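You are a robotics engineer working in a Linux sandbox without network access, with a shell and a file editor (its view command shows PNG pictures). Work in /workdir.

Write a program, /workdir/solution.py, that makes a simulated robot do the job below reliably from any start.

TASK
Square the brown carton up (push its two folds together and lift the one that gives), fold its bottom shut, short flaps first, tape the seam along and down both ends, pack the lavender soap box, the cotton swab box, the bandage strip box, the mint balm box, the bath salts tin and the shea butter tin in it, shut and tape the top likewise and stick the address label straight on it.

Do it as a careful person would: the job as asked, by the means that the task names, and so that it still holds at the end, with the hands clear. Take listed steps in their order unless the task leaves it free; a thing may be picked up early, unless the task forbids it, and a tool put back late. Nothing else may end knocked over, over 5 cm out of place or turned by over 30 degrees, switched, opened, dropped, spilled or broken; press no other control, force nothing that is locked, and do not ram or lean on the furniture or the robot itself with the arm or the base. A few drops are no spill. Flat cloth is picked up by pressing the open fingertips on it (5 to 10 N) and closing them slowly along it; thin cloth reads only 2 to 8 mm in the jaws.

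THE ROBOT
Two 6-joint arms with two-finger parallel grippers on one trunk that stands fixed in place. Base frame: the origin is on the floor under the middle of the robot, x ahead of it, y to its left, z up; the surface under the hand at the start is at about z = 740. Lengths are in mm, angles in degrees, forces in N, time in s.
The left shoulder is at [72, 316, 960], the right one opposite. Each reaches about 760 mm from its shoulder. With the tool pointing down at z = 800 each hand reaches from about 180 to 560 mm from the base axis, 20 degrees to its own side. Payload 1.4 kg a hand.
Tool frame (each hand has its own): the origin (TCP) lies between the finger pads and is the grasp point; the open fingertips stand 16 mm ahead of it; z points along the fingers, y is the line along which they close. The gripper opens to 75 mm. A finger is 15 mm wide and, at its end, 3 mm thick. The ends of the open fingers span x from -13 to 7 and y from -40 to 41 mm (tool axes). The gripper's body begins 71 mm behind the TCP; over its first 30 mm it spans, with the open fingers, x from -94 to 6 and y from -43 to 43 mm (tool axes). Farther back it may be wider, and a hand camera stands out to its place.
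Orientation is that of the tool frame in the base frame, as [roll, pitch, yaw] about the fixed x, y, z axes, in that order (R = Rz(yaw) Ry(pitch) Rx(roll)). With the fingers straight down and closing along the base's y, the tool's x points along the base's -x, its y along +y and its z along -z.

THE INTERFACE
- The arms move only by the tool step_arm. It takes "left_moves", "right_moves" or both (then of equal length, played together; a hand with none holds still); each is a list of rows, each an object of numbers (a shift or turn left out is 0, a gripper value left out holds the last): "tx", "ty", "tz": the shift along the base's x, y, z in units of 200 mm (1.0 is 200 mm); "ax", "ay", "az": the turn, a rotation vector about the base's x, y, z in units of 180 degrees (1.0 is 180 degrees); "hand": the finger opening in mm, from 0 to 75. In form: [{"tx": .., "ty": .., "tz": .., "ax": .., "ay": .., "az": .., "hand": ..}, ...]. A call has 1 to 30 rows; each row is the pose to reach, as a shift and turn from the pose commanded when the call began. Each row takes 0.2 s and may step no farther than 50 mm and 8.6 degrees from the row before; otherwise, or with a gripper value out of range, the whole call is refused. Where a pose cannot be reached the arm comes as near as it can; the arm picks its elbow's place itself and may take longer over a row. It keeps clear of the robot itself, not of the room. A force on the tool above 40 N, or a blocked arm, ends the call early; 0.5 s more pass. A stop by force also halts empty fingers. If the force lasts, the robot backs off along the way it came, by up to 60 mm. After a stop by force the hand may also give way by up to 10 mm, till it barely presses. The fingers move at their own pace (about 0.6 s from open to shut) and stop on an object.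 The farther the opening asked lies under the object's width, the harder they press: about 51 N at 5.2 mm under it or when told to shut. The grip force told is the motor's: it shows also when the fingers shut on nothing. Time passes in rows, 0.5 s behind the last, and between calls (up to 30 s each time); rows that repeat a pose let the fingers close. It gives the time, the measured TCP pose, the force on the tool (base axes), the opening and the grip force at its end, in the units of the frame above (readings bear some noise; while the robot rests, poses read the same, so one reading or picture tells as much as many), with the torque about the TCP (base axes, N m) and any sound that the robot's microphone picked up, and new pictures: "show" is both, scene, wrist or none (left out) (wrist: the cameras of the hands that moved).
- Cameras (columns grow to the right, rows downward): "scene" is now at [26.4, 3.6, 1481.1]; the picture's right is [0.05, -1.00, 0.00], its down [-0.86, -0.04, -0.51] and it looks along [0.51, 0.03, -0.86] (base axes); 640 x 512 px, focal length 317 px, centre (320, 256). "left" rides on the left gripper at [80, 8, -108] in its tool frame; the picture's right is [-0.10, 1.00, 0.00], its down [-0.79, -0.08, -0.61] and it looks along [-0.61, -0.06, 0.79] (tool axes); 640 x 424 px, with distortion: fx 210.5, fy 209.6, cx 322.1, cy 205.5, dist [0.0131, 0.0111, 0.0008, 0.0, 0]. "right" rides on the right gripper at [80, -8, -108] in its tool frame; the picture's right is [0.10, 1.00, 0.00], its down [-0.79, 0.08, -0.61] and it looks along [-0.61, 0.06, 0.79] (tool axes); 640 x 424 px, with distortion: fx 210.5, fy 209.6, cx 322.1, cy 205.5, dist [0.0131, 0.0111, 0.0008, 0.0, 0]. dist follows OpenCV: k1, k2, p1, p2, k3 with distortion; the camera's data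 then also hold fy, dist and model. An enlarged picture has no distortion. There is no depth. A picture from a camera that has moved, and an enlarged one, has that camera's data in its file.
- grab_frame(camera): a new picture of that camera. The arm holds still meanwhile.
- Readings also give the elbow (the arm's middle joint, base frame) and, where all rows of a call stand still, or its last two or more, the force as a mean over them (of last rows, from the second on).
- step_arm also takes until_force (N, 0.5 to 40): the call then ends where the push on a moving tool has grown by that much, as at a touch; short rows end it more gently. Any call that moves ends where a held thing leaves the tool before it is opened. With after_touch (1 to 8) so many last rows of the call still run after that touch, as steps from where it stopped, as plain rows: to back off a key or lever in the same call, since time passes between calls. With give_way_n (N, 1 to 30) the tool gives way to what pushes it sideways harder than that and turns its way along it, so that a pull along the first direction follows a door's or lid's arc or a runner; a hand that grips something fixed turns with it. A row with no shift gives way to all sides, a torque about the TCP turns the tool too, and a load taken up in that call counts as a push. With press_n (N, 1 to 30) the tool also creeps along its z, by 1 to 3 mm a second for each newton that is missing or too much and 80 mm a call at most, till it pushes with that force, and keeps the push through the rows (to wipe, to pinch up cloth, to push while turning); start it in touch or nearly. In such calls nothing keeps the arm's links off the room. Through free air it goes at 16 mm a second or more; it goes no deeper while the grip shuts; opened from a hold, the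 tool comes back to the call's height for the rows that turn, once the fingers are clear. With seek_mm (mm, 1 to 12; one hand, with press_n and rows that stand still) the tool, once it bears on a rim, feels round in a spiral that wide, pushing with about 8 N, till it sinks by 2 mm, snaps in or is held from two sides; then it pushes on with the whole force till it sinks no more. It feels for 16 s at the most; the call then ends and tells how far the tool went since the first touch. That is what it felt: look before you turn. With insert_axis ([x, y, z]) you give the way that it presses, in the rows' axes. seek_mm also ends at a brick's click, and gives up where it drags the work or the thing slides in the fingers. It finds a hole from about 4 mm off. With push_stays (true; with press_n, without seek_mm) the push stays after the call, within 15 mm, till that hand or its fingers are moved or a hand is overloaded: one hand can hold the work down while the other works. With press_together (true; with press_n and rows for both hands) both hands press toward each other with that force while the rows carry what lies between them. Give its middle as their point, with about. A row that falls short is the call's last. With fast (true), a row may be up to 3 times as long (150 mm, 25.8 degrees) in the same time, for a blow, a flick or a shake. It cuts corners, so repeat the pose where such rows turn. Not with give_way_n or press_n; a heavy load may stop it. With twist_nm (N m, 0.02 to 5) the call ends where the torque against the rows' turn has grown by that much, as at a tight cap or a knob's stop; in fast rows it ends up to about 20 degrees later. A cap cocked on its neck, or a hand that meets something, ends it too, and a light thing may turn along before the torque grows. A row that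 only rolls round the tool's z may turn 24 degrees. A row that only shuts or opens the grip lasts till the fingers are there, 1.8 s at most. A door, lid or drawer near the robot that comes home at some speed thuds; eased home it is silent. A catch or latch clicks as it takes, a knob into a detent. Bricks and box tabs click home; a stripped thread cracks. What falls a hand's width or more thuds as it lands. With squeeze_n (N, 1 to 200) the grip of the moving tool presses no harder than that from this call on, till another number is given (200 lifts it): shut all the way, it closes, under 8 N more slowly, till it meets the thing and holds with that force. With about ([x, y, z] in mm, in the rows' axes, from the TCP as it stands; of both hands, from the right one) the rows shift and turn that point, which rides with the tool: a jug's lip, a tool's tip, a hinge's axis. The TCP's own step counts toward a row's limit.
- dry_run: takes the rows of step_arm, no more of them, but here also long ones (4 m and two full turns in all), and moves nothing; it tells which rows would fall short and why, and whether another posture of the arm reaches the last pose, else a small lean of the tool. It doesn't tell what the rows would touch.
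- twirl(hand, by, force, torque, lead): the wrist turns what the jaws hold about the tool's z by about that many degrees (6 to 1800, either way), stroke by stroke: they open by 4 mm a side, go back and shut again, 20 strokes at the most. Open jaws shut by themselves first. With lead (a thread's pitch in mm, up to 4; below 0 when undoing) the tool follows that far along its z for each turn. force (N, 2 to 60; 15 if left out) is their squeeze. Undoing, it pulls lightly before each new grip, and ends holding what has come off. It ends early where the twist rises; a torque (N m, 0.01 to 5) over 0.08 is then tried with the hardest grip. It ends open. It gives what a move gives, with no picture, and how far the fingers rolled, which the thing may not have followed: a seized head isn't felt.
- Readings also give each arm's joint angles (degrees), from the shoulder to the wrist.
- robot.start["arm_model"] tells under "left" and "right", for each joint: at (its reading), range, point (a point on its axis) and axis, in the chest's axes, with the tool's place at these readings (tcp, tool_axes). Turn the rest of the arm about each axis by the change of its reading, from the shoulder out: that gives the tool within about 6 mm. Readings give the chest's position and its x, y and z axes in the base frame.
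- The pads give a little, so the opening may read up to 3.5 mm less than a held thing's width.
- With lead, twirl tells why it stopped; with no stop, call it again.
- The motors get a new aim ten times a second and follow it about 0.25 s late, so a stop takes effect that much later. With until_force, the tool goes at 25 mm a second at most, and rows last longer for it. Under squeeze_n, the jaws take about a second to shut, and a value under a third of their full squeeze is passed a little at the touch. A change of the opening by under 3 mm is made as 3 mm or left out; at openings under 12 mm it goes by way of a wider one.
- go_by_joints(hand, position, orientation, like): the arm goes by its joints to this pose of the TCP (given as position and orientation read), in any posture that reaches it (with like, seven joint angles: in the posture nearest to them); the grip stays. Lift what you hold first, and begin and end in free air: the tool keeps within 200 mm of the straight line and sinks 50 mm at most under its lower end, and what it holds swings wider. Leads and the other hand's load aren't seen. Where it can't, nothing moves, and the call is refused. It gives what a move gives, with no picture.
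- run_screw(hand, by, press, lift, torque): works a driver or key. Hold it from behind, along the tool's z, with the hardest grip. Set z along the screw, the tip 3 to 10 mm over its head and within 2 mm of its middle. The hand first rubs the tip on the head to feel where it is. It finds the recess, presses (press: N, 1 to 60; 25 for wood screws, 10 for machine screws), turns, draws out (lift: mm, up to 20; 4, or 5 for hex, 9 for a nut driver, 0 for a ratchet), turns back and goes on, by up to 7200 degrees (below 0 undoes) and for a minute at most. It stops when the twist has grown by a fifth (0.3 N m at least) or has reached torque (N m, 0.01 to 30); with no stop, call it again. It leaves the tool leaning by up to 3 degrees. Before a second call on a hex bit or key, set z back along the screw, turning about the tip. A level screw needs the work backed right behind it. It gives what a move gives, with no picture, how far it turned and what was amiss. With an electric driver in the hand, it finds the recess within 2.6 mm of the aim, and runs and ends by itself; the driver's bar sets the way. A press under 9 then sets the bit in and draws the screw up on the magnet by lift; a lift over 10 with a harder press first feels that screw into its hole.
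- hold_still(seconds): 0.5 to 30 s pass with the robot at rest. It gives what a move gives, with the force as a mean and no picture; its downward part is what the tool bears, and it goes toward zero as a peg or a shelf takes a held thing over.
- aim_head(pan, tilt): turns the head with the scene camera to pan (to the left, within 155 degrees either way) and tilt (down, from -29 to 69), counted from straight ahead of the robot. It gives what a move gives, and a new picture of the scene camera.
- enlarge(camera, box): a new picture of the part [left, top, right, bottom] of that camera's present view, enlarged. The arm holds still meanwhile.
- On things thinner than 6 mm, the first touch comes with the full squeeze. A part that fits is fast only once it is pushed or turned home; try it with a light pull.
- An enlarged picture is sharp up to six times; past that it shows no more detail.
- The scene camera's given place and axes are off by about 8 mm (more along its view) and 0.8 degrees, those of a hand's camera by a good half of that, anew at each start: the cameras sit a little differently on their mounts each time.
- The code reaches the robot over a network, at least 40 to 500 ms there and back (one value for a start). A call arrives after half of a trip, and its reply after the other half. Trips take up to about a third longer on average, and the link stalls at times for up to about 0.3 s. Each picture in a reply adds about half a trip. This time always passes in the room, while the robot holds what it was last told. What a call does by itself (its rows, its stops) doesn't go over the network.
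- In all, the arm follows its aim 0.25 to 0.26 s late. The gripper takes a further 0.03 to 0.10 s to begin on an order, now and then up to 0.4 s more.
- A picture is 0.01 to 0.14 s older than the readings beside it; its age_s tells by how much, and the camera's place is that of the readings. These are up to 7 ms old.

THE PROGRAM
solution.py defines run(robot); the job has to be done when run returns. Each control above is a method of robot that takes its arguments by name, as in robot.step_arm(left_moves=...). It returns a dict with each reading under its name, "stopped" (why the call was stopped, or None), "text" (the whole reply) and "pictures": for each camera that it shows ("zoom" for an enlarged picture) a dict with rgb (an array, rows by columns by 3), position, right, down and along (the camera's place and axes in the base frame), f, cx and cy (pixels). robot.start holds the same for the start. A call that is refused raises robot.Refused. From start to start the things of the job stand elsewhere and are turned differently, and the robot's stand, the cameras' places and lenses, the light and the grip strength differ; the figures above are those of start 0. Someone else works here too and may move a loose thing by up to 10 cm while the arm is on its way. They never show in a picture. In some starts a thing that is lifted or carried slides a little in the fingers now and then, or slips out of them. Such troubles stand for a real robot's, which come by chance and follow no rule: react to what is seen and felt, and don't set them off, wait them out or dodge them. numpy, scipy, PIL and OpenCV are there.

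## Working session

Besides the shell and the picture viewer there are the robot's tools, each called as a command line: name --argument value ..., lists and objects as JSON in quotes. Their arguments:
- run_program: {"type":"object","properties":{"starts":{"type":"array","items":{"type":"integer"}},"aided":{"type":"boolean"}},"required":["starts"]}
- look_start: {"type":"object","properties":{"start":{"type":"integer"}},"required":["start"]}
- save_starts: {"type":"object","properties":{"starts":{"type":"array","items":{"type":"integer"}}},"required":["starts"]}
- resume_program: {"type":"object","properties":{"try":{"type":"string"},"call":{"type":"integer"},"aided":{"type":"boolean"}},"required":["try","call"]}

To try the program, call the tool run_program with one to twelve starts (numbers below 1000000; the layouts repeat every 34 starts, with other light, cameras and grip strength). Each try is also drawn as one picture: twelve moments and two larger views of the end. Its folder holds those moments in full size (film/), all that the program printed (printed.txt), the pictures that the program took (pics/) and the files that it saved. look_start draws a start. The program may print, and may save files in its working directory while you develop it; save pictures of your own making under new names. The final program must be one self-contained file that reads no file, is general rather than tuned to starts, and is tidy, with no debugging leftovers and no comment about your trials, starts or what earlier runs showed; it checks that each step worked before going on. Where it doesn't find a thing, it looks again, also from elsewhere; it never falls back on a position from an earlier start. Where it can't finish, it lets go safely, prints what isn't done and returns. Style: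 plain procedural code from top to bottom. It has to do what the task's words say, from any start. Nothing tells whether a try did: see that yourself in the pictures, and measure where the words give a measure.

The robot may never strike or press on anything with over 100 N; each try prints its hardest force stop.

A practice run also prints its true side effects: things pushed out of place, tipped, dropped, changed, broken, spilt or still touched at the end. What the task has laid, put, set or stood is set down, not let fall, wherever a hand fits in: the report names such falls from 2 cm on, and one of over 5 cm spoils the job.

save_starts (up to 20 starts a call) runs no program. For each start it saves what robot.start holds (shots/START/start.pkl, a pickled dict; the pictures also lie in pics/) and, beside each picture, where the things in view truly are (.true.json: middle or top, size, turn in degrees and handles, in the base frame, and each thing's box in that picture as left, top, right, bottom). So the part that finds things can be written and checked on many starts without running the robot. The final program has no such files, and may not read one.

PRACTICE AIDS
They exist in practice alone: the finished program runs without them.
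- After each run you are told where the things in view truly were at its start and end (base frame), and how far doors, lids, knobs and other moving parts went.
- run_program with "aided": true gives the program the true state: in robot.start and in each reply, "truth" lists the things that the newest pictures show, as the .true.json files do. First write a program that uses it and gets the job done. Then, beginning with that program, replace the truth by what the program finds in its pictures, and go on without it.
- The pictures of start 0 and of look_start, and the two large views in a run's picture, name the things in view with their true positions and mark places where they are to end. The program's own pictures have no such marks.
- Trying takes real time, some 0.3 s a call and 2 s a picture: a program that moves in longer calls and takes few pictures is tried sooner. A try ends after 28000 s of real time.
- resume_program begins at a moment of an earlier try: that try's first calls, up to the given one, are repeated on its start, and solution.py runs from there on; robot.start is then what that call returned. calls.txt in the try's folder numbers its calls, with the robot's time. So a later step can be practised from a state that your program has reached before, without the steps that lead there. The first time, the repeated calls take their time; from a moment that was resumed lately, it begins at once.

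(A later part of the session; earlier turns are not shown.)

```bash
cd /workdir; ls src src/t; wc -l src/*.py
```

```text
src:
a_kin.py
b_motion.py
c_vision.py
d_calib.py
e_things.py
f_square.py
g_shut.py
h_tape.py
i_turn.py
j_pack.py
k_label.py
log.txt
mk.py
t
x1.txt
y_dbg.py
z_run.py

src/t:
c1.py
c2.py
c3.py
cal3.py
card.py
cards.pkl
col2.py
e1_old.py
ed.py
fake.py
fake_extra.py
g1.py
it2.py
it3.py
items.py
lab.py
lib.py
log.txt
mkcset.py
mkset.py
p1.py
r1.py
reg.py
s.sh
s1.py
s2.py
sh1.py
t_col.py
t_find.py
t_shows.py
t_table.py
tip.py
tip2.py
v.py
v2.py
w1.py
  196 src/a_kin.py
  140 src/b_motion.py
  114 src/c_vision.py
  106 src/d_calib.py
  177 src/e_things.py
  113 src/f_square.py
  105 src/g_shut.py
  192 src/h_tape.py
   61 src/i_turn.py
  252 src/j_pack.py
  113 src/k_label.py
   26 src/mk.py
  147 src/y_dbg.py
  137 src/z_run.py
 1879 total
```

```bash
cd /workdir/src; cat mk.py; cat z_run.py; cat f_square.py
```

```text
#!/usr/bin/env python3
"""mk.py final | mk.py [last=N] [quiet] [from=RUN_DIR:STAGE] [extra.py]"""
import sys, glob, base64, pickle, re, py_compile, os
os.chdir('/workdir/src')
args = sys.argv[1:]
parts = sorted(f for f in glob.glob('[a-x]_*.py'))
text = ''.join(open(f).read() for f in parts)
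main = open('z_run.py').read()
if 'final' in args:
    text = ''.join(l for l in (text + main).splitlines(True) if not l.rstrip().endswith('# dbg'))
    text = text.rstrip() + '\n'
else:
    text += open('y_dbg.py').read() + main
    for a in args:
        if a.startswith('last='): text += f"\nDBG['last'] = {int(a[5:])}\n"
        elif a == 'quiet': text += "\nDBG['quiet'] = True\n"
        elif a.startswith('from='):
            d, i = a[5:].split(':')
            d = (glob.glob(f'/workdir/runs/{d}') or glob.glob(f'/workdir/runs/{d}*'))[0]
            raw = open(f'{d}/ck{i}.pkl', 'rb').read()
            text += f"\nDBG['resume'] = {base64.b64encode(raw)!r}\n"
            print('resume', os.path.basename(d), 'call', pickle.loads(raw)['_call'])
        else: text += '\n' + open(a).read()
open('/workdir/solution.py', 'w').write(text)
py_compile.compile('/workdir/solution.py', doraise=True)
os.system('python3 -m pyflakes /workdir/solution.py 2>/dev/null')
# ---------------------------------------------------------------- the job

def let_go(robot):
    """Puts back what a hand still carries, opens the fingers a little and parks both hands."""
    for _ in range(3):
        try:
            if holds_item():
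                set_down(robot, [up(state['taken from'], h) for h in (RIM + 30 - BOARD, 60, 2)])
            for hand in ('left',) if holds_gun() else SIDE:
                p, R = pose(hand)
                move(robot, **{hand: (p, R)}, mm=12, rest=3, grips={hand: gap(hand) + 12})
                move(robot, **{hand: (p - 30 * R[:, 2], R)}, mm=12)
            park(robot, *('left',) if holds_gun() else SIDE)
            if holds_gun():
                lay_gun(robot)
            break
        except (Mishap, robot.Refused) as mishap:
            print(f'While letting go: {mishap}.')
    for key in ('flipped', 'taken from'):
        state.pop(key, None)


def attempt(robot, action, *details):
    """Whether an action has gone through without a mishap; after one, the hands are clear again."""
    try:
        action(robot, *details)
        return True
    except Mishap as mishap:
        print(f'Mishap: {mishap}.')
        say('MISHAP', mishap)  # dbg
        let_go(robot)
        return False


def reshape(robot, shape, action, *details):
    """Repeats an action on the carton till it shows the new shape."""
    for _ in range(4):
        before = state['shape']
        smooth = attempt(robot, action, *details)
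        find_carton(robot, before, shape, mm=50 if smooth else 120, deg=16 if smooth else 32)
        say(creases())  # dbg
        if state['shape'] == shape:
            return
    raise Trouble('the carton does not take its shape')


def survey(robot):
    look_wide(robot)
    label = find_label(robot, vec(500, -410), 140)
    state['label'] = label = find_label(robot, label[0], 20)
    state['gun'] = find_gun(robot, label[0] + vec(-120, 109, 0), 0)
    items = state['items'] = {name: find_item(robot, name, label[0] + vec(10, 805, 0), 220) for name in ITEMS}
    state['board'] = level(np.mean([box[0] for box in items.values()], 0), TABLE), items['cotton swab box'][1], (220, 260, BOARD - TABLE)
    state['carton'] = level(label[0] + vec(-20, 400, 0), TABLE), -90
    find_carton(robot, 'flat', mm=130, deg=28)


def square_up(robot):
    reshape(robot, 'tube', open_tube)


def stand_bottom_up(robot):
    reshape(robot, (BOTTOM_UP, OPEN), stand_up, closing_place())
    bring_to(robot, closing_place(), 25, 8)


def fold_shut(robot):
    height = state['shape'][0]
    reshape(robot, (height, CREASED), crease_short_flaps)
    reshape(robot, (height, FOLDED), fold_long_flaps)


def tape(robot):
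    height = state['shape'][0]
    for _ in range(6):
        attempt(robot, tape_once)
        find_carton(robot, (height, FOLDED), (height, SHUT))
        if state['shape'] == (height, SHUT) and tape_shows(robot):
            return
    raise Trouble('the tape does not hold')


def turn_upright(robot):
    place, yaw = packing_place()
    reshape(robot, 'one end shut', tip_over)
    reshape(robot, (UPRIGHT, OPEN), stand_up, (place, max(yaw, -120)))
    carry(robot, packing_place())


def pack(robot):
    items = state['items'] = {name: find_item(robot, name, state['board'][0], 170) for name in ITEMS}
    places = [a[0] + t * (b[0] - a[0]) for a, b in permutations(items.values(), 2) for t in (0, 1 / 3)]
    state['places'] = sorted(np.unique(places, axis=0), key=lambda place: norm(place - arm_base('left', AS_READ)[0]))
    state.update(slots={kind: list(slots) for kind, slots in SLOTS.items()}, jumbled=False, item=None)
    for _ in range(24):
        attempt(robot, pack_next)
        find_carton(robot, mm=30, deg=10)
        if state['item'] in items:
            attempt(robot, find_again, state['item'])
        inside()  # dbg
        if not items:
            lies_inside(robot, 'mint balm box')  # dbg
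            return
    raise Trouble('the ' + ', the '.join(items) + ' could not be packed')


def put_gun_back(robot):
    if not any(attempt(robot, shift_gun, state['gun home'], 20, 12) for _ in range(4)):
        raise Trouble('the tape gun does not stay in the hand')


def label_carton(robot):
    if not any(attempt(robot, stick_label) for _ in range(3)):
        raise Trouble('the label does not stay in the hand')


JOB = (('calibrating', calibrate), ('finding the things', survey), ('squaring the carton up', square_up),
       ('standing it bottom up', stand_bottom_up), ('folding the bottom shut', fold_shut), ('taping the bottom', tape),
       ('turning it upright', turn_upright), ('packing', pack), ('bringing it back', lambda robot: carry(robot, closing_place())),
       ('folding the top shut', fold_shut), ('taping the top', tape), ('putting the tape gun back', put_gun_back),
       ('sticking the label on', label_carton))


def run(robot):
    robot = harness(robot)  # dbg
    begin(robot)
    for number, (name, step) in enumerate(JOB):
        if skipped(number, name): continue  # dbg
        try:
            step(robot)
        except (Trouble, robot.Refused) as trouble:
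            let_go(robot)
            print(f'Stopped at {name}: {trouble}. Not done: {", ".join(name for name, _ in JOB[number:])}.')
            say('STOPPED', trouble)  # dbg
            break
    else: skipped(len(JOB), 'end')  # dbg
    finished()  # dbg
# ---------------------------------------------------------------- squaring the carton up and turning it over

def leaning(hand, yaw, lean):
    """Fingers that point down and lean out to the hand's own side of the carton, the camera toward the robot."""
    v = frame(yaw)[1]
    return rot(v, -SIDE[hand] * lean) @ tool_axes(-Z, -v)


def slide_flat(robot):
    """Slides the flat carton under two fingertips to where both its folds have room."""
    def press(hand, t, height, down, drag=0):
        place, start, end = (spot(partway(box, goal, s), 3 - 90 * SIDE[hand], -25, 12 + height) for s in (t, 0, 1))
        return pushing(hand, place, leaning(hand, -90, 35), drag * (end - start) / max(20, norm(end - start)) - down * Z)
    label, board = state['label'][0], state['board']
    corner = min(spot(board, *a)[1] for a, _ in rectangle(*board[2][:2], 0))
    goal = vec(min(490, label[0] + 15), np.clip(corner - 208, label[1] + 406, label[1] + 428), TABLE), -90
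    for slack in (6, 6, 8, 10, 14, 14):
        box = state['carton']
        if close_to(box, goal, slack + 8, slack / 1.5) and abs(box[0][1] - goal[0][1]) < slack:
            return
        move_both(robot, press, [(0, 170, 0), (0, 30, 0)], grips={'left': 0, 'right': 0})
        move_both(robot, press, [(0, -2, 0), (0, -2, 6)], mm=8)
        move_both(robot, press, [(t, -2, 6, 4) for t in np.linspace(0, 1, 5)], mm=12, rest=1)
        hands('dragged'); say([tip(h) - spot(goal, 3 - 90 * SIDE[h], -25, 12) for h in SIDE])  # dbg
        lead(robot, **{hand: press(hand, 1, 0, 0) for hand in SIDE}, mm=6, rest=1)
        say([tip(h) - spot(goal, 3 - 90 * SIDE[h], -25, 12) for h in SIDE])  # dbg
        hands('dragged')  # dbg
        move_both(robot, press, [(1, -3, 0), (1, 50, 0)], mm=12)
        park(robot)
        state['carton'] = goal
        find_carton(robot, mm=130, deg=28)
    raise Trouble('the flat carton does not slide')


def open_tube(robot):
    """Pushes the two folds together, lifts the right one and bends the tube past square, so that it springs back to square."""
    def left(off, height, lean, down=0, push=0, slide=0):
        return pushing('left', spot(box, slide - 191 - off, 0, height), leaning('left', box[1], lean), push * u - down * Z)

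    def right(angle, push, slide=0, off=0, down=0):
        along = 35 + slide + off + 154 * cs(angle)[0] + np.interp(angle, [0, 90, 135], [2, 5, 24])
        height = 154 * cs(angle)[1] + np.interp(angle, [0, 40, 90, 135], [low, -8, -18, -16])
        way = -rot(v, -angle * np.interp(angle, [90, 135], [0.2, 0.45])) @ u
        R = rot(Z, 20 * (angle == 0 and off > 0)) @ leaning('right', box[1], np.interp(angle, [10, 60], [6, 20]))
        return pushing('right', spot(box, along, 0, height), R, push * way - down * Z)

    def expect_span(length, what):
        say('  span', norm(tip('left') - tip('right')), length)  # dbg
        if abs(norm(tip('left') - tip('right')) - length) > 18:
            move(robot, left=left(6, 0, 22), right=right(3, 2), mm=8)
            raise Mishap(what)
    slide_flat(robot)
    box, low, shift = state['carton'], -3, 115
    u, v = frame(box[1])
    move(robot, left=[left(6, h, 22) for h in (120, 20)], right=[up(right(0, 0, off=12), h) for h in (125, 25)], grips={'left': 0, 'right': 0})
    move(robot, left=[left(6, 0, 22), left(6, -2, 22, 6)], right=[right(0, 0, off=12, down=f) for f in (0, 6)], mm=6, rest=1)
    low = np.clip(tip('right')[2] - TABLE + 1, -6, 4)
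    hands('down'); say(low)  # dbg
    move(robot, right=[up(right(0, 0, off=12), 1), right(0, 3, -8)], mm=6)
    for force, span in (9, 370), (24, 356):
        move(robot, left=left(6, -1, 22, 5, force - 1), right=right(0, force, -8, down=2), mm=6, rest=1)
        hands('squeezed')  # dbg
        expect_span(span, 'the fingertips have missed the folds')
    move(robot, right=right(9, 24, -8), mm=3, rest=1)
    hands('9')  # dbg
    stages = ((20, 19), (35, 11), (50, 7), (68, 5))
    move(robot, left=[left(6, -1, 22, 5, f) for _, f in stages], right=[right(a, f, -8) for a, f in stages], mm=7, rest=1)
    hands('68')  # dbg
    expect_span(310, 'the carton tilts but does not open')
    see('68')  # dbg
    move(robot, left=[left(4, 14, 22, 0, 4), left(0, 14, 30, 0, 4, 0.6 * shift), left(0, 14, 55, 0, 4, shift)],
         right=[right(68, 4, -6), right(68, 4, 0.6 * shift), right(72, 4, shift)], mm=10, deg=4, rest=1)
    move(robot, left=left(2, 9, 55, 0, 6, shift), right=[right(a, 6, shift) for a in (75, 90, 105)], mm=8, rest=1)
    move(robot, right=[right(a, 7, shift) for a in (120, 135)], mm=8, rest=1)
    hands('135'); see('135')  # dbg
    wait(robot, 8)
    move(robot, left=left(8, 10, 55, slide=shift), right=[right(120, 3, shift), right(100, 0, shift, 4), right(85, 0, shift, 20)], mm=10)
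    move(robot, left=[left(40, 30, 55, slide=shift), left(110, 200, 40, slide=shift)], right=up(right(85, 0, shift, 60), 130))
    park(robot)
    state['carton'] = spot(box, shift - 77), box[1]


def stand_up(robot, goal):
    """The left hand takes the lying carton by its upper near flap and stands it on its far end, at the goal."""
    box, depth = state['carton'], min(LYING[state['shape']][1], 246)
    edges = (spot(box, 0, depth / 2), box[1]), (spot(goal, 8, -80), goal[1])

    def hold(t, turn, tool_turn, back=0, lift=0):
        edge, yaw = partway(*edges, t)
        u, v = frame(yaw)
        R = rot(u, -tool_turn) @ tool_axes(u + v, -u)
        return edge + rot(u, -turn) @ ((22 - depth) * v + 154 * Z - 15 * u) - back * R[:, 2] + lift * Z, R
    move(robot, left=[hold(0, 0, 24, 70, 70), hold(0, 0, 14, 55, 4)], grips={'left': 50}, rest=1)
    move(robot, left=hold(0, 0, 14, 0, 4), mm=12, rest=1)
    hands('at flap', ['left'])  # dbg
    pinch_flap(robot, 30)
    hands('gripped', ['left']); see('gripped')  # dbg
    way = [hold(min(1, 1.4 * t), 86 * t, max(14, 86 * t), 0, 28 * min(1, 4 * t, 4.3 - 4 * t)) for t in np.linspace(0.1, 1, 10)]
    move(robot, left=way, mm=15, deg=4)
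    move(robot, left=hold(1, 90, 86, 0, -5), mm=6, rest=1)
    state['carton'] = goal
    hands('down', ['left']); see('down')  # dbg
    grip(robot, 'left', 40)
    move(robot, left=hold(1, 90, 86, 70), mm=15)
    park(robot, 'left')


def closing_place():
    """Where the carton stands best for shutting it, clear of the card, the boards and the table's edge."""
    label = state['label'][0]
    return vec(np.clip(470, label[0] - 100, label[0] - 5), max(-30, label[1] + 342), TABLE), -66
```

```bash
cd /workdir/src; cat e_things.py; cat g_shut.py
```

```text
# ---------------------------------------------------------------- finding things

BOARD, FEEDER_TOP, GUN_LEVEL = TABLE + 9, TABLE + 84, TABLE + 38
LABEL = (114, 76)
# Each item: its size, its range of hues, and the saturation that it has at least.
ITEMS = {'lavender soap box': ((75, 50, 28), (245, 328), 0.18), 'cotton swab box': ((75, 50, 30), (172, 225), 0.24),
         'bandage strip box': ((70, 45, 26), (15, 43), 0.72), 'mint balm box': ((70, 40, 34), (105, 165), 0.42),
         'bath salts tin': ((46, 46, 48), (-35, 18), 0.3), 'shea butter tin': ((50, 50, 34), (42, 72), 0.6)}
LENGTH, WIDTH, FLAP = 224, 154, 76
BOTTOM_UP, UPRIGHT = 172, 98
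# The carton's shapes. Lying: its size along u, along v and upward. Standing: the height of the upper flaps' hinges,
# and the angles of the short and the long flaps.
LYING = {'flat': (382, 248, 8), 'tube': (222, 248, 158), 'one end shut': (222, 174, 158)}
OPEN, CREASED, FOLDED, SHUT = (0, 0), (70, 0), (90, 51), (90, 90)
# How clearly the edges of each shape show in a picture.
CLEAR = {'flat': 0.48, 'tube': 0.65, 'one end shut': 0.62, OPEN: 0.62, CREASED: 0.6, FOLDED: 0.52, SHUT: 0.58}


def search(robot, what, finder, centre, half):
    """Looks about a place till the finder makes the thing out; each time it looks farther round, and with the head turned."""
    for pan, more in ((None, 0), (None, 100), (12, 160), (-12, 160)):
        if pan is not None:
            look_wide(robot, pan, 60)
        found = finder(look(robot, centre, half + more), more)
        if pan is not None:
            look_wide(robot)
        if found is not None:
            return found
    raise Trouble(f'{what} is not to be seen')


def colour_share(view, points, hues, saturation):
    """For each point, how well it has the given colour, from 0 to 1."""
    h, s, _ = hsv(colours(view, points))
    return ((h - hues[0]) % 360 < hues[1] - hues[0]) * np.clip(s / saturation, 0, 1) ** 3


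def colour_spots(view, centre, half, hues, saturation):
    """The three places about a centre where a colour stands out most."""
    grid = patch(centre, 0, 2 * half, 2 * half)
    share = colour_share(view, grid, hues, saturation)
    spots = cv2.GaussianBlur(share, (0, 0), 7) - cv2.GaussianBlur(share, (0, 0), 25)
    peaks = (spots == cv2.dilate(spots, np.ones((21, 21)))) & (spots > 0.03)
    return grid[peaks][np.argsort(-spots[peaks])[:3]]


def is_round(size):
    return size[0] == size[1]


def solid(view, box, size, floor):
    """The edges of a box or tin that the camera can see, those of its top first."""
    eye, rise = (view['eye'] - level(box[0], 0)) @ rot(Z, box[1]), size[2] * Z
    foot = np.array(circle(size[0] / 2, floor) if is_round(size) else rectangle(*size[:2], floor))
    if size[0] == size[2] != size[1]:
        side = np.sign(eye[1])
        foot = np.array(circle(size[0] / 2, -size[1] / 2)) @ rot(X, 90 * side) + (floor + size[2] / 2) * Z
        rise = side * size[1] * Y
    faces = [size[2] > 20 and unit(np.cross(b - a, rise)) @ unit(eye - a) > 0.06 for a, b in foot]
    return [*(foot + rise), *foot[faces], *[(a, a + rise) for i, (a, _) in enumerate(foot) if faces[i] != faces[i - 1]]]


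def item_fit(view, name, guess, mm, deg):
    """An item's place, yaw and size as it lies, near a guess of these, and how well its edges and its colour fit there."""
    (_, hues, saturation), floor, size = ITEMS[name], guess[0][2], guess[2]
    place, yaw, score = fit_edges(view, solid(view, guess, size, floor), *guess[:2], mm, 0 if is_round(size) else deg)
    share = np.mean([colour_share(view, patch(level(place, floor + h * size[2]), yaw, 0.7 * size[0], 0.7 * size[1]), hues, saturation)
                     for h in (0.2, 0.9)])
    return (level(place, floor), yaw, size), score * min(1, 0.7 + 1.5 * share) * (share > 0.03)


def item_in(view, name, centre, half, tipped=False):
    """An item that stands within half mm of a centre, or None. Tipped: it may also lie on another of its sides."""
    (a, b, c), hues, saturation = ITEMS[name]
    fits = [item_fit(view, name, (level(seed, BOARD), yaw, size), 28, 15)
            for seed in colour_spots(view, level(centre, BOARD + 0.6 * c), half, hues, saturation)
            for size in {(a, b, c), (a, c, b), (b, c, a)} if tipped or size == (a, b, c)
            for yaw in range(0, 180, 180 if is_round(size) else 30)]
    box, score = max(fits, key=lambda fit: fit[1], default=(None, 0))
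    noted(name, *(box or (None, None))[:2], score, *(box[2:] if tipped and box else ()))  # dbg
    return box if score > (0.52 if a == b else 0.56) else None


def find_item(robot, name, near, half, tipped=False):
    return search(robot, 'the ' + name, lambda view, more: item_in(view, name, near, half + more, tipped), level(near, BOARD + 30), half + 40)


def find_label(robot, near, half):
    """Place and yaw of the label on its feeder."""
    def finder(view, more):
        place, yaw, score = fit_edges(view, rectangle(*LABEL, FEEDER_TOP), near, 0, half + more, 12)
        _, saturation, _ = hsv(colours(view, patch(level(place, FEEDER_TOP), yaw, LABEL[0] - 10, LABEL[1] - 10)))
        noted('address label', place, yaw - 90, score)  # dbg
        return (level(place, FEEDER_TOP), yaw) if score > 0.75 and np.median(saturation) < 0.2 else None
    return search(robot, 'the label', finder, level(near, FEEDER_TOP), half + 80)


GUN_EDGES = rectangle(125, 22, GUN_LEVEL + 17, 2.5) + circle(53, GUN_LEVEL + 24, 129, 27) + circle(36, GUN_LEVEL + 24, 129, 27)


def handle_shows(view, gun):
    """Whether the free end of the gun's red handle is just where it should be."""
    red = [colour_share(view, patch(spot(gun, along, 0, 17), gun[1], length, 14), (-20, 15), 0.5).mean() for along, length in ((-35, 36), (-98, 16))]
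    say('  handle', *red)  # dbg
    return red[0] > 0.75 and red[1] < 0.3


def find_gun(robot, near, yaw):
    """Place of the middle of the gun's handle, and the bearing from there to its head."""
    def finder(view, more):
        place, turn, score = fit_edges(view, GUN_EDGES, near, yaw, 50 + more / 1.5, 12 + more / 4)
        red = colour_share(view, patch(level(place, GUN_LEVEL + 17), turn, 90, 12), (-20, 15), 0.5).mean()
        noted('red tape gun', place + rot(Z, turn) @ vec(93, 17, 0), turn, score, red)  # dbg
        return (level(place, GUN_LEVEL), turn) if score > 0.55 and red > 0.5 else None
    return search(robot, 'the tape gun', finder, level(near, GUN_LEVEL) + 70 * frame(yaw)[0], 210)


def carton_edges(view, box, shape):
    if shape == 'flat':
        slots = [((x, 50 * end, TABLE + 8), (x, 122 * end, TABLE + 8)) for x in (-40, -34) for end in (-1, 1)]
        return solid(view, box, LYING[shape], TABLE) + slots
    if shape in LYING:
        return solid(view, box, LYING[shape], TABLE)
    height, (short, long) = shape
    edges = solid(view, box, (LENGTH, WIDTH, height), TABLE)
    hinges, edges = edges[:4], edges[4:]
    for (a, b), angle, lower in zip(hinges, (long, short) * 2, (0, 4) * 2):
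        a, b = a + 4 * unit(b - a) - lower * Z, b - 4 * unit(b - a) - lower * Z
        flap = FLAP * (cs(angle)[0] * Z + cs(angle)[1] * unit(np.cross(Z, b - a)))
        edges += [(a, b)] * (angle > 30) + [(a, a + flap), (a + flap, b + flap), (b + flap, b)] * (angle < 65)
    return edges


def carton_in(view, shape, box, mm, deg, shear=0.0):
    """The carton's place and yaw near a guess, and how well the shape fits. Shear shifts its back wall along u."""
    for reach in ((mm, deg), (4, 2)):
        edges = np.array(carton_edges(view, box, shape))
        edges[..., 0] += shear * (edges[..., 2] - TABLE if shape in LYING else edges[..., 1]) / WIDTH
        place, yaw, score = fit_edges(view, edges, *box, *reach)
        box = level(place, TABLE), yaw
    return box, score


def find_carton(robot, *shapes, mm=50, deg=16):
    """Looks where the carton has got to and which of some shapes it has, and keeps both in mind."""
    def merit(fit):
        return fit[1] / CLEAR[fit[2] if fit[2] in LYING else fit[2][1]]

    def finder(view, more):
        fits = [(*carton_in(view, shape, state['carton'], mm + more / 2, deg + more / 5, shear), shape)
                for shape in shapes for shear in ((0,) if shape in LYING else (0, 8))]
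        best = max(fits, key=merit)
        noted(best[2], *best[0], merit(best), *[merit(f) for f in fits if f[2] != best[2]])  # dbg
        return (best[0], best[2]) if merit(best) > 0.7 else None
    shapes = shapes or (state['shape'],)
    height = max(LYING[shape][2] if shape in LYING else shape[0] + FLAP for shape in shapes)
    state['carton'], state['shape'] = search(robot, 'the carton', finder, spot(state['carton'], height=height / 2), 220 + mm)
    return state['carton']


def tape_shows(robot):
    """Whether both edges of the tape show all along the seam and down the left end."""
    box, top = state['carton'], TABLE + state['shape'][0] + 2
    view = look(robot, level(box[0], top - 40), 200)
    stretches = [((along - 20, top), (along + 20, top)) for along in range(-88, 89, 44)] + [((-112, top - 14), (-112, top - 44))]
    scores = [fit_edges(view, [[(along, across, z) for along, z in ends] for across in (-24, 24)], *box, 5, 0)[2] for ends in stretches]
    say('  tape', 100 * np.array(scores))  # dbg
    return min(scores) > 0.35


def doubt(box, what):
    """A thing is not to be seen where it was. Unless it was found there again after the last such doubt, it has been moved."""
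    if not close_to(box, state['doubted'], 4, 5):
        state['doubted'] = box
        raise Mishap(f'{what} has been moved')


# ---------------------------------------------------------------- folding the flaps

def lid_of(above=0):
    """The standing carton's place at the level of its upper hinges, and its yaw."""
    return spot(state['carton'], height=state['shape'][0] + above), state['carton'][1]


def crease_short_flaps(robot):
    """Bends both short flaps well in at once, so that the carton stays put and they stay leaning in."""
    lid = lid_of()
    u, v = frame(lid[1])

    def push(hand, angle):
        inward, (c, s) = SIDE[hand] * u, cs(angle)
        place = lid[0] - 4 * Z - 110 * inward + np.interp(angle, [30, 90], [62, 54]) * (c * Z + s * inward) + 5 * (s * Z - c * inward)
        return tip_pose(place, tool_axes(cs(32)[1] * inward - cs(32)[0] * Z + 0.25 * v, -inward))
    move(robot, **{hand: [up(push(hand, -25), 60), push(hand, -20)] for hand in SIDE}, grips={'left': 0, 'right': 0})
    for angles in ((-5, 8, 18), (28, 40), (52, 64), (78, 92), (106, 118)):
        lead(robot, **{hand: [push(hand, angle) for angle in angles] for hand in SIDE}, mm=8)
    hands('creased'); see('creased')  # dbg
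    wait(robot, 6)
    move(robot, **{hand: [push(hand, angle) for angle in (100, 70, 40)] + [up(push(hand, 40), 90)] for hand in SIDE}, mm=20)
    park(robot)


def fold_long_flaps(robot):
    """The right hand's sloping side holds down what is folded, while the left takes each long flap by its end and rolls it in."""
    lid = lid_of()
    u, v = frame(lid[1])

    def press(above, across=22, along=0):
        R = tool_axes(cs(50)[0] * rot(Z, -6) @ -u - cs(50)[1] * Z, Z)
        return tip_pose(spot(lid, along, across, above), R, vec(-51, 0, -20))

    def flap(side, angle, back=0, down=0):
        turn, (c, s) = rot(u, side * angle), cs(30 if side > 0 else 21)
        R = turn @ tool_axes(c * u - s * Z, -Z)
        return spot(lid, -98, side * 75, -down) + turn @ (56 * Z) - back * R[:, 2], R
    near, far = -1, 1
    move(robot, right=[press(160), press(100)], left=[flap(near, 0, 90, -90), flap(near, 0, 50)], grips={'left': 40})
    move(robot, right=press(25), left=flap(near, 0), mm=12, rest=1)
    pinch_flap(robot, 35)
    move(robot, right=press(-12), mm=6, rest=1)
    hands('pressed'); see('pressed')  # dbg
    move(robot, left=[flap(near, angle, down=3) for angle in np.linspace(0, 48, 7)], mm=6, deg=4, rest=1)
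    hands('near 48'); see('near 48')  # dbg
    move(robot, right=press(75), mm=12)
    move(robot, left=[flap(near, angle, down=4) for angle in np.linspace(48, 76, 4)], right=press(75, -35, 30), mm=10, deg=4, rest=1)
    move(robot, right=press(8, -35, 30), mm=8, rest=1)
    hands('taken'); see('taken')  # dbg
    grip(robot, 'left', 12)
    move(robot, left=flap(near, 76, 45, 4), mm=10)
    move(robot, right=press(-5, -35, 30), mm=6, rest=1)
    move(robot, left=[flap(near, 50, 70, -20), flap(far, 0, 70, -10), flap(far, 0, 45)], grips={'left': 40})
    move(robot, left=flap(far, 0), mm=12, rest=1)
    pinch_flap(robot, 35)
    hands('far gripped'); see('far gripped')  # dbg
    move(robot, left=[flap(far, angle, down=3) for angle in np.linspace(0, 60, 7)], mm=6, deg=4, rest=20)
    hands('far 60'); see('far 60')  # dbg
    move(robot, right=press(70, -35, 30), mm=12)
    move(robot, right=press(70, 0, 35), grips={'right': 44}, rest=1)
    move(robot, right=press(28, 0, 35), mm=8, rest=1)
    grip(robot, 'left', 12)
    move(robot, left=flap(far, 60, 45, 3), mm=10)
    move(robot, right=press(-8, 0, 35), mm=6, rest=1)
    hands('both flat'); see('both flat')  # dbg
    wait(robot, 6)
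    move(robot, right=press(100, 0, 35), left=up(flap(far, 60, 70), 80), mm=15)
    park(robot)


def twist(robot, goal):
    """Turns and shifts the standing carton between two fingertips that bear on the middles of its end walls."""
    box, height = state['carton'], state['shape'][0]

    def touch(hand, t, off, above=-30, push=0):
        now, s = partway(box, goal, t), SIDE[hand]
        u, v = frame(now[1])
        R = rot(v, -18) @ tool_axes(-Z, -v) if hand == 'left' else rot(u, 28) @ tool_axes(-Z, -u)
        return pushing(hand, spot(now, -s * (118 + off), 0, height + above), R, s * push * u)
    move_both(robot, touch, [(0, 30, 120), (0, 22)], grips={'left': 0, 'right': 0}, mm=25)
    move_both(robot, touch, [(t, 0, -30, 4 if height == BOTTOM_UP else 7) for t in np.linspace(0, 1, 6)], mm=7, rest=2)
    hands('twisted')  # dbg
    move_both(robot, touch, [(1, 22)], mm=10)
    move_both(robot, touch, [(1, 30, 120)], mm=25)
    park(robot)
    state['carton'] = goal


def bring_to(robot, goal, mm=15, deg=4):
    for _ in range(3):
        if close_to(state['carton'], goal, mm, deg):
            return
        twist(robot, goal)
        find_carton(robot)
        say('goal', *goal)  # dbg
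    if not close_to(state['carton'], goal, 2 * mm, 2 * deg):
        raise Trouble('the carton does not slide')


def taping_place():
    place = closing_place()[0]
    return place, np.interp(place[1], [-30, 25], [-38, -30])
```

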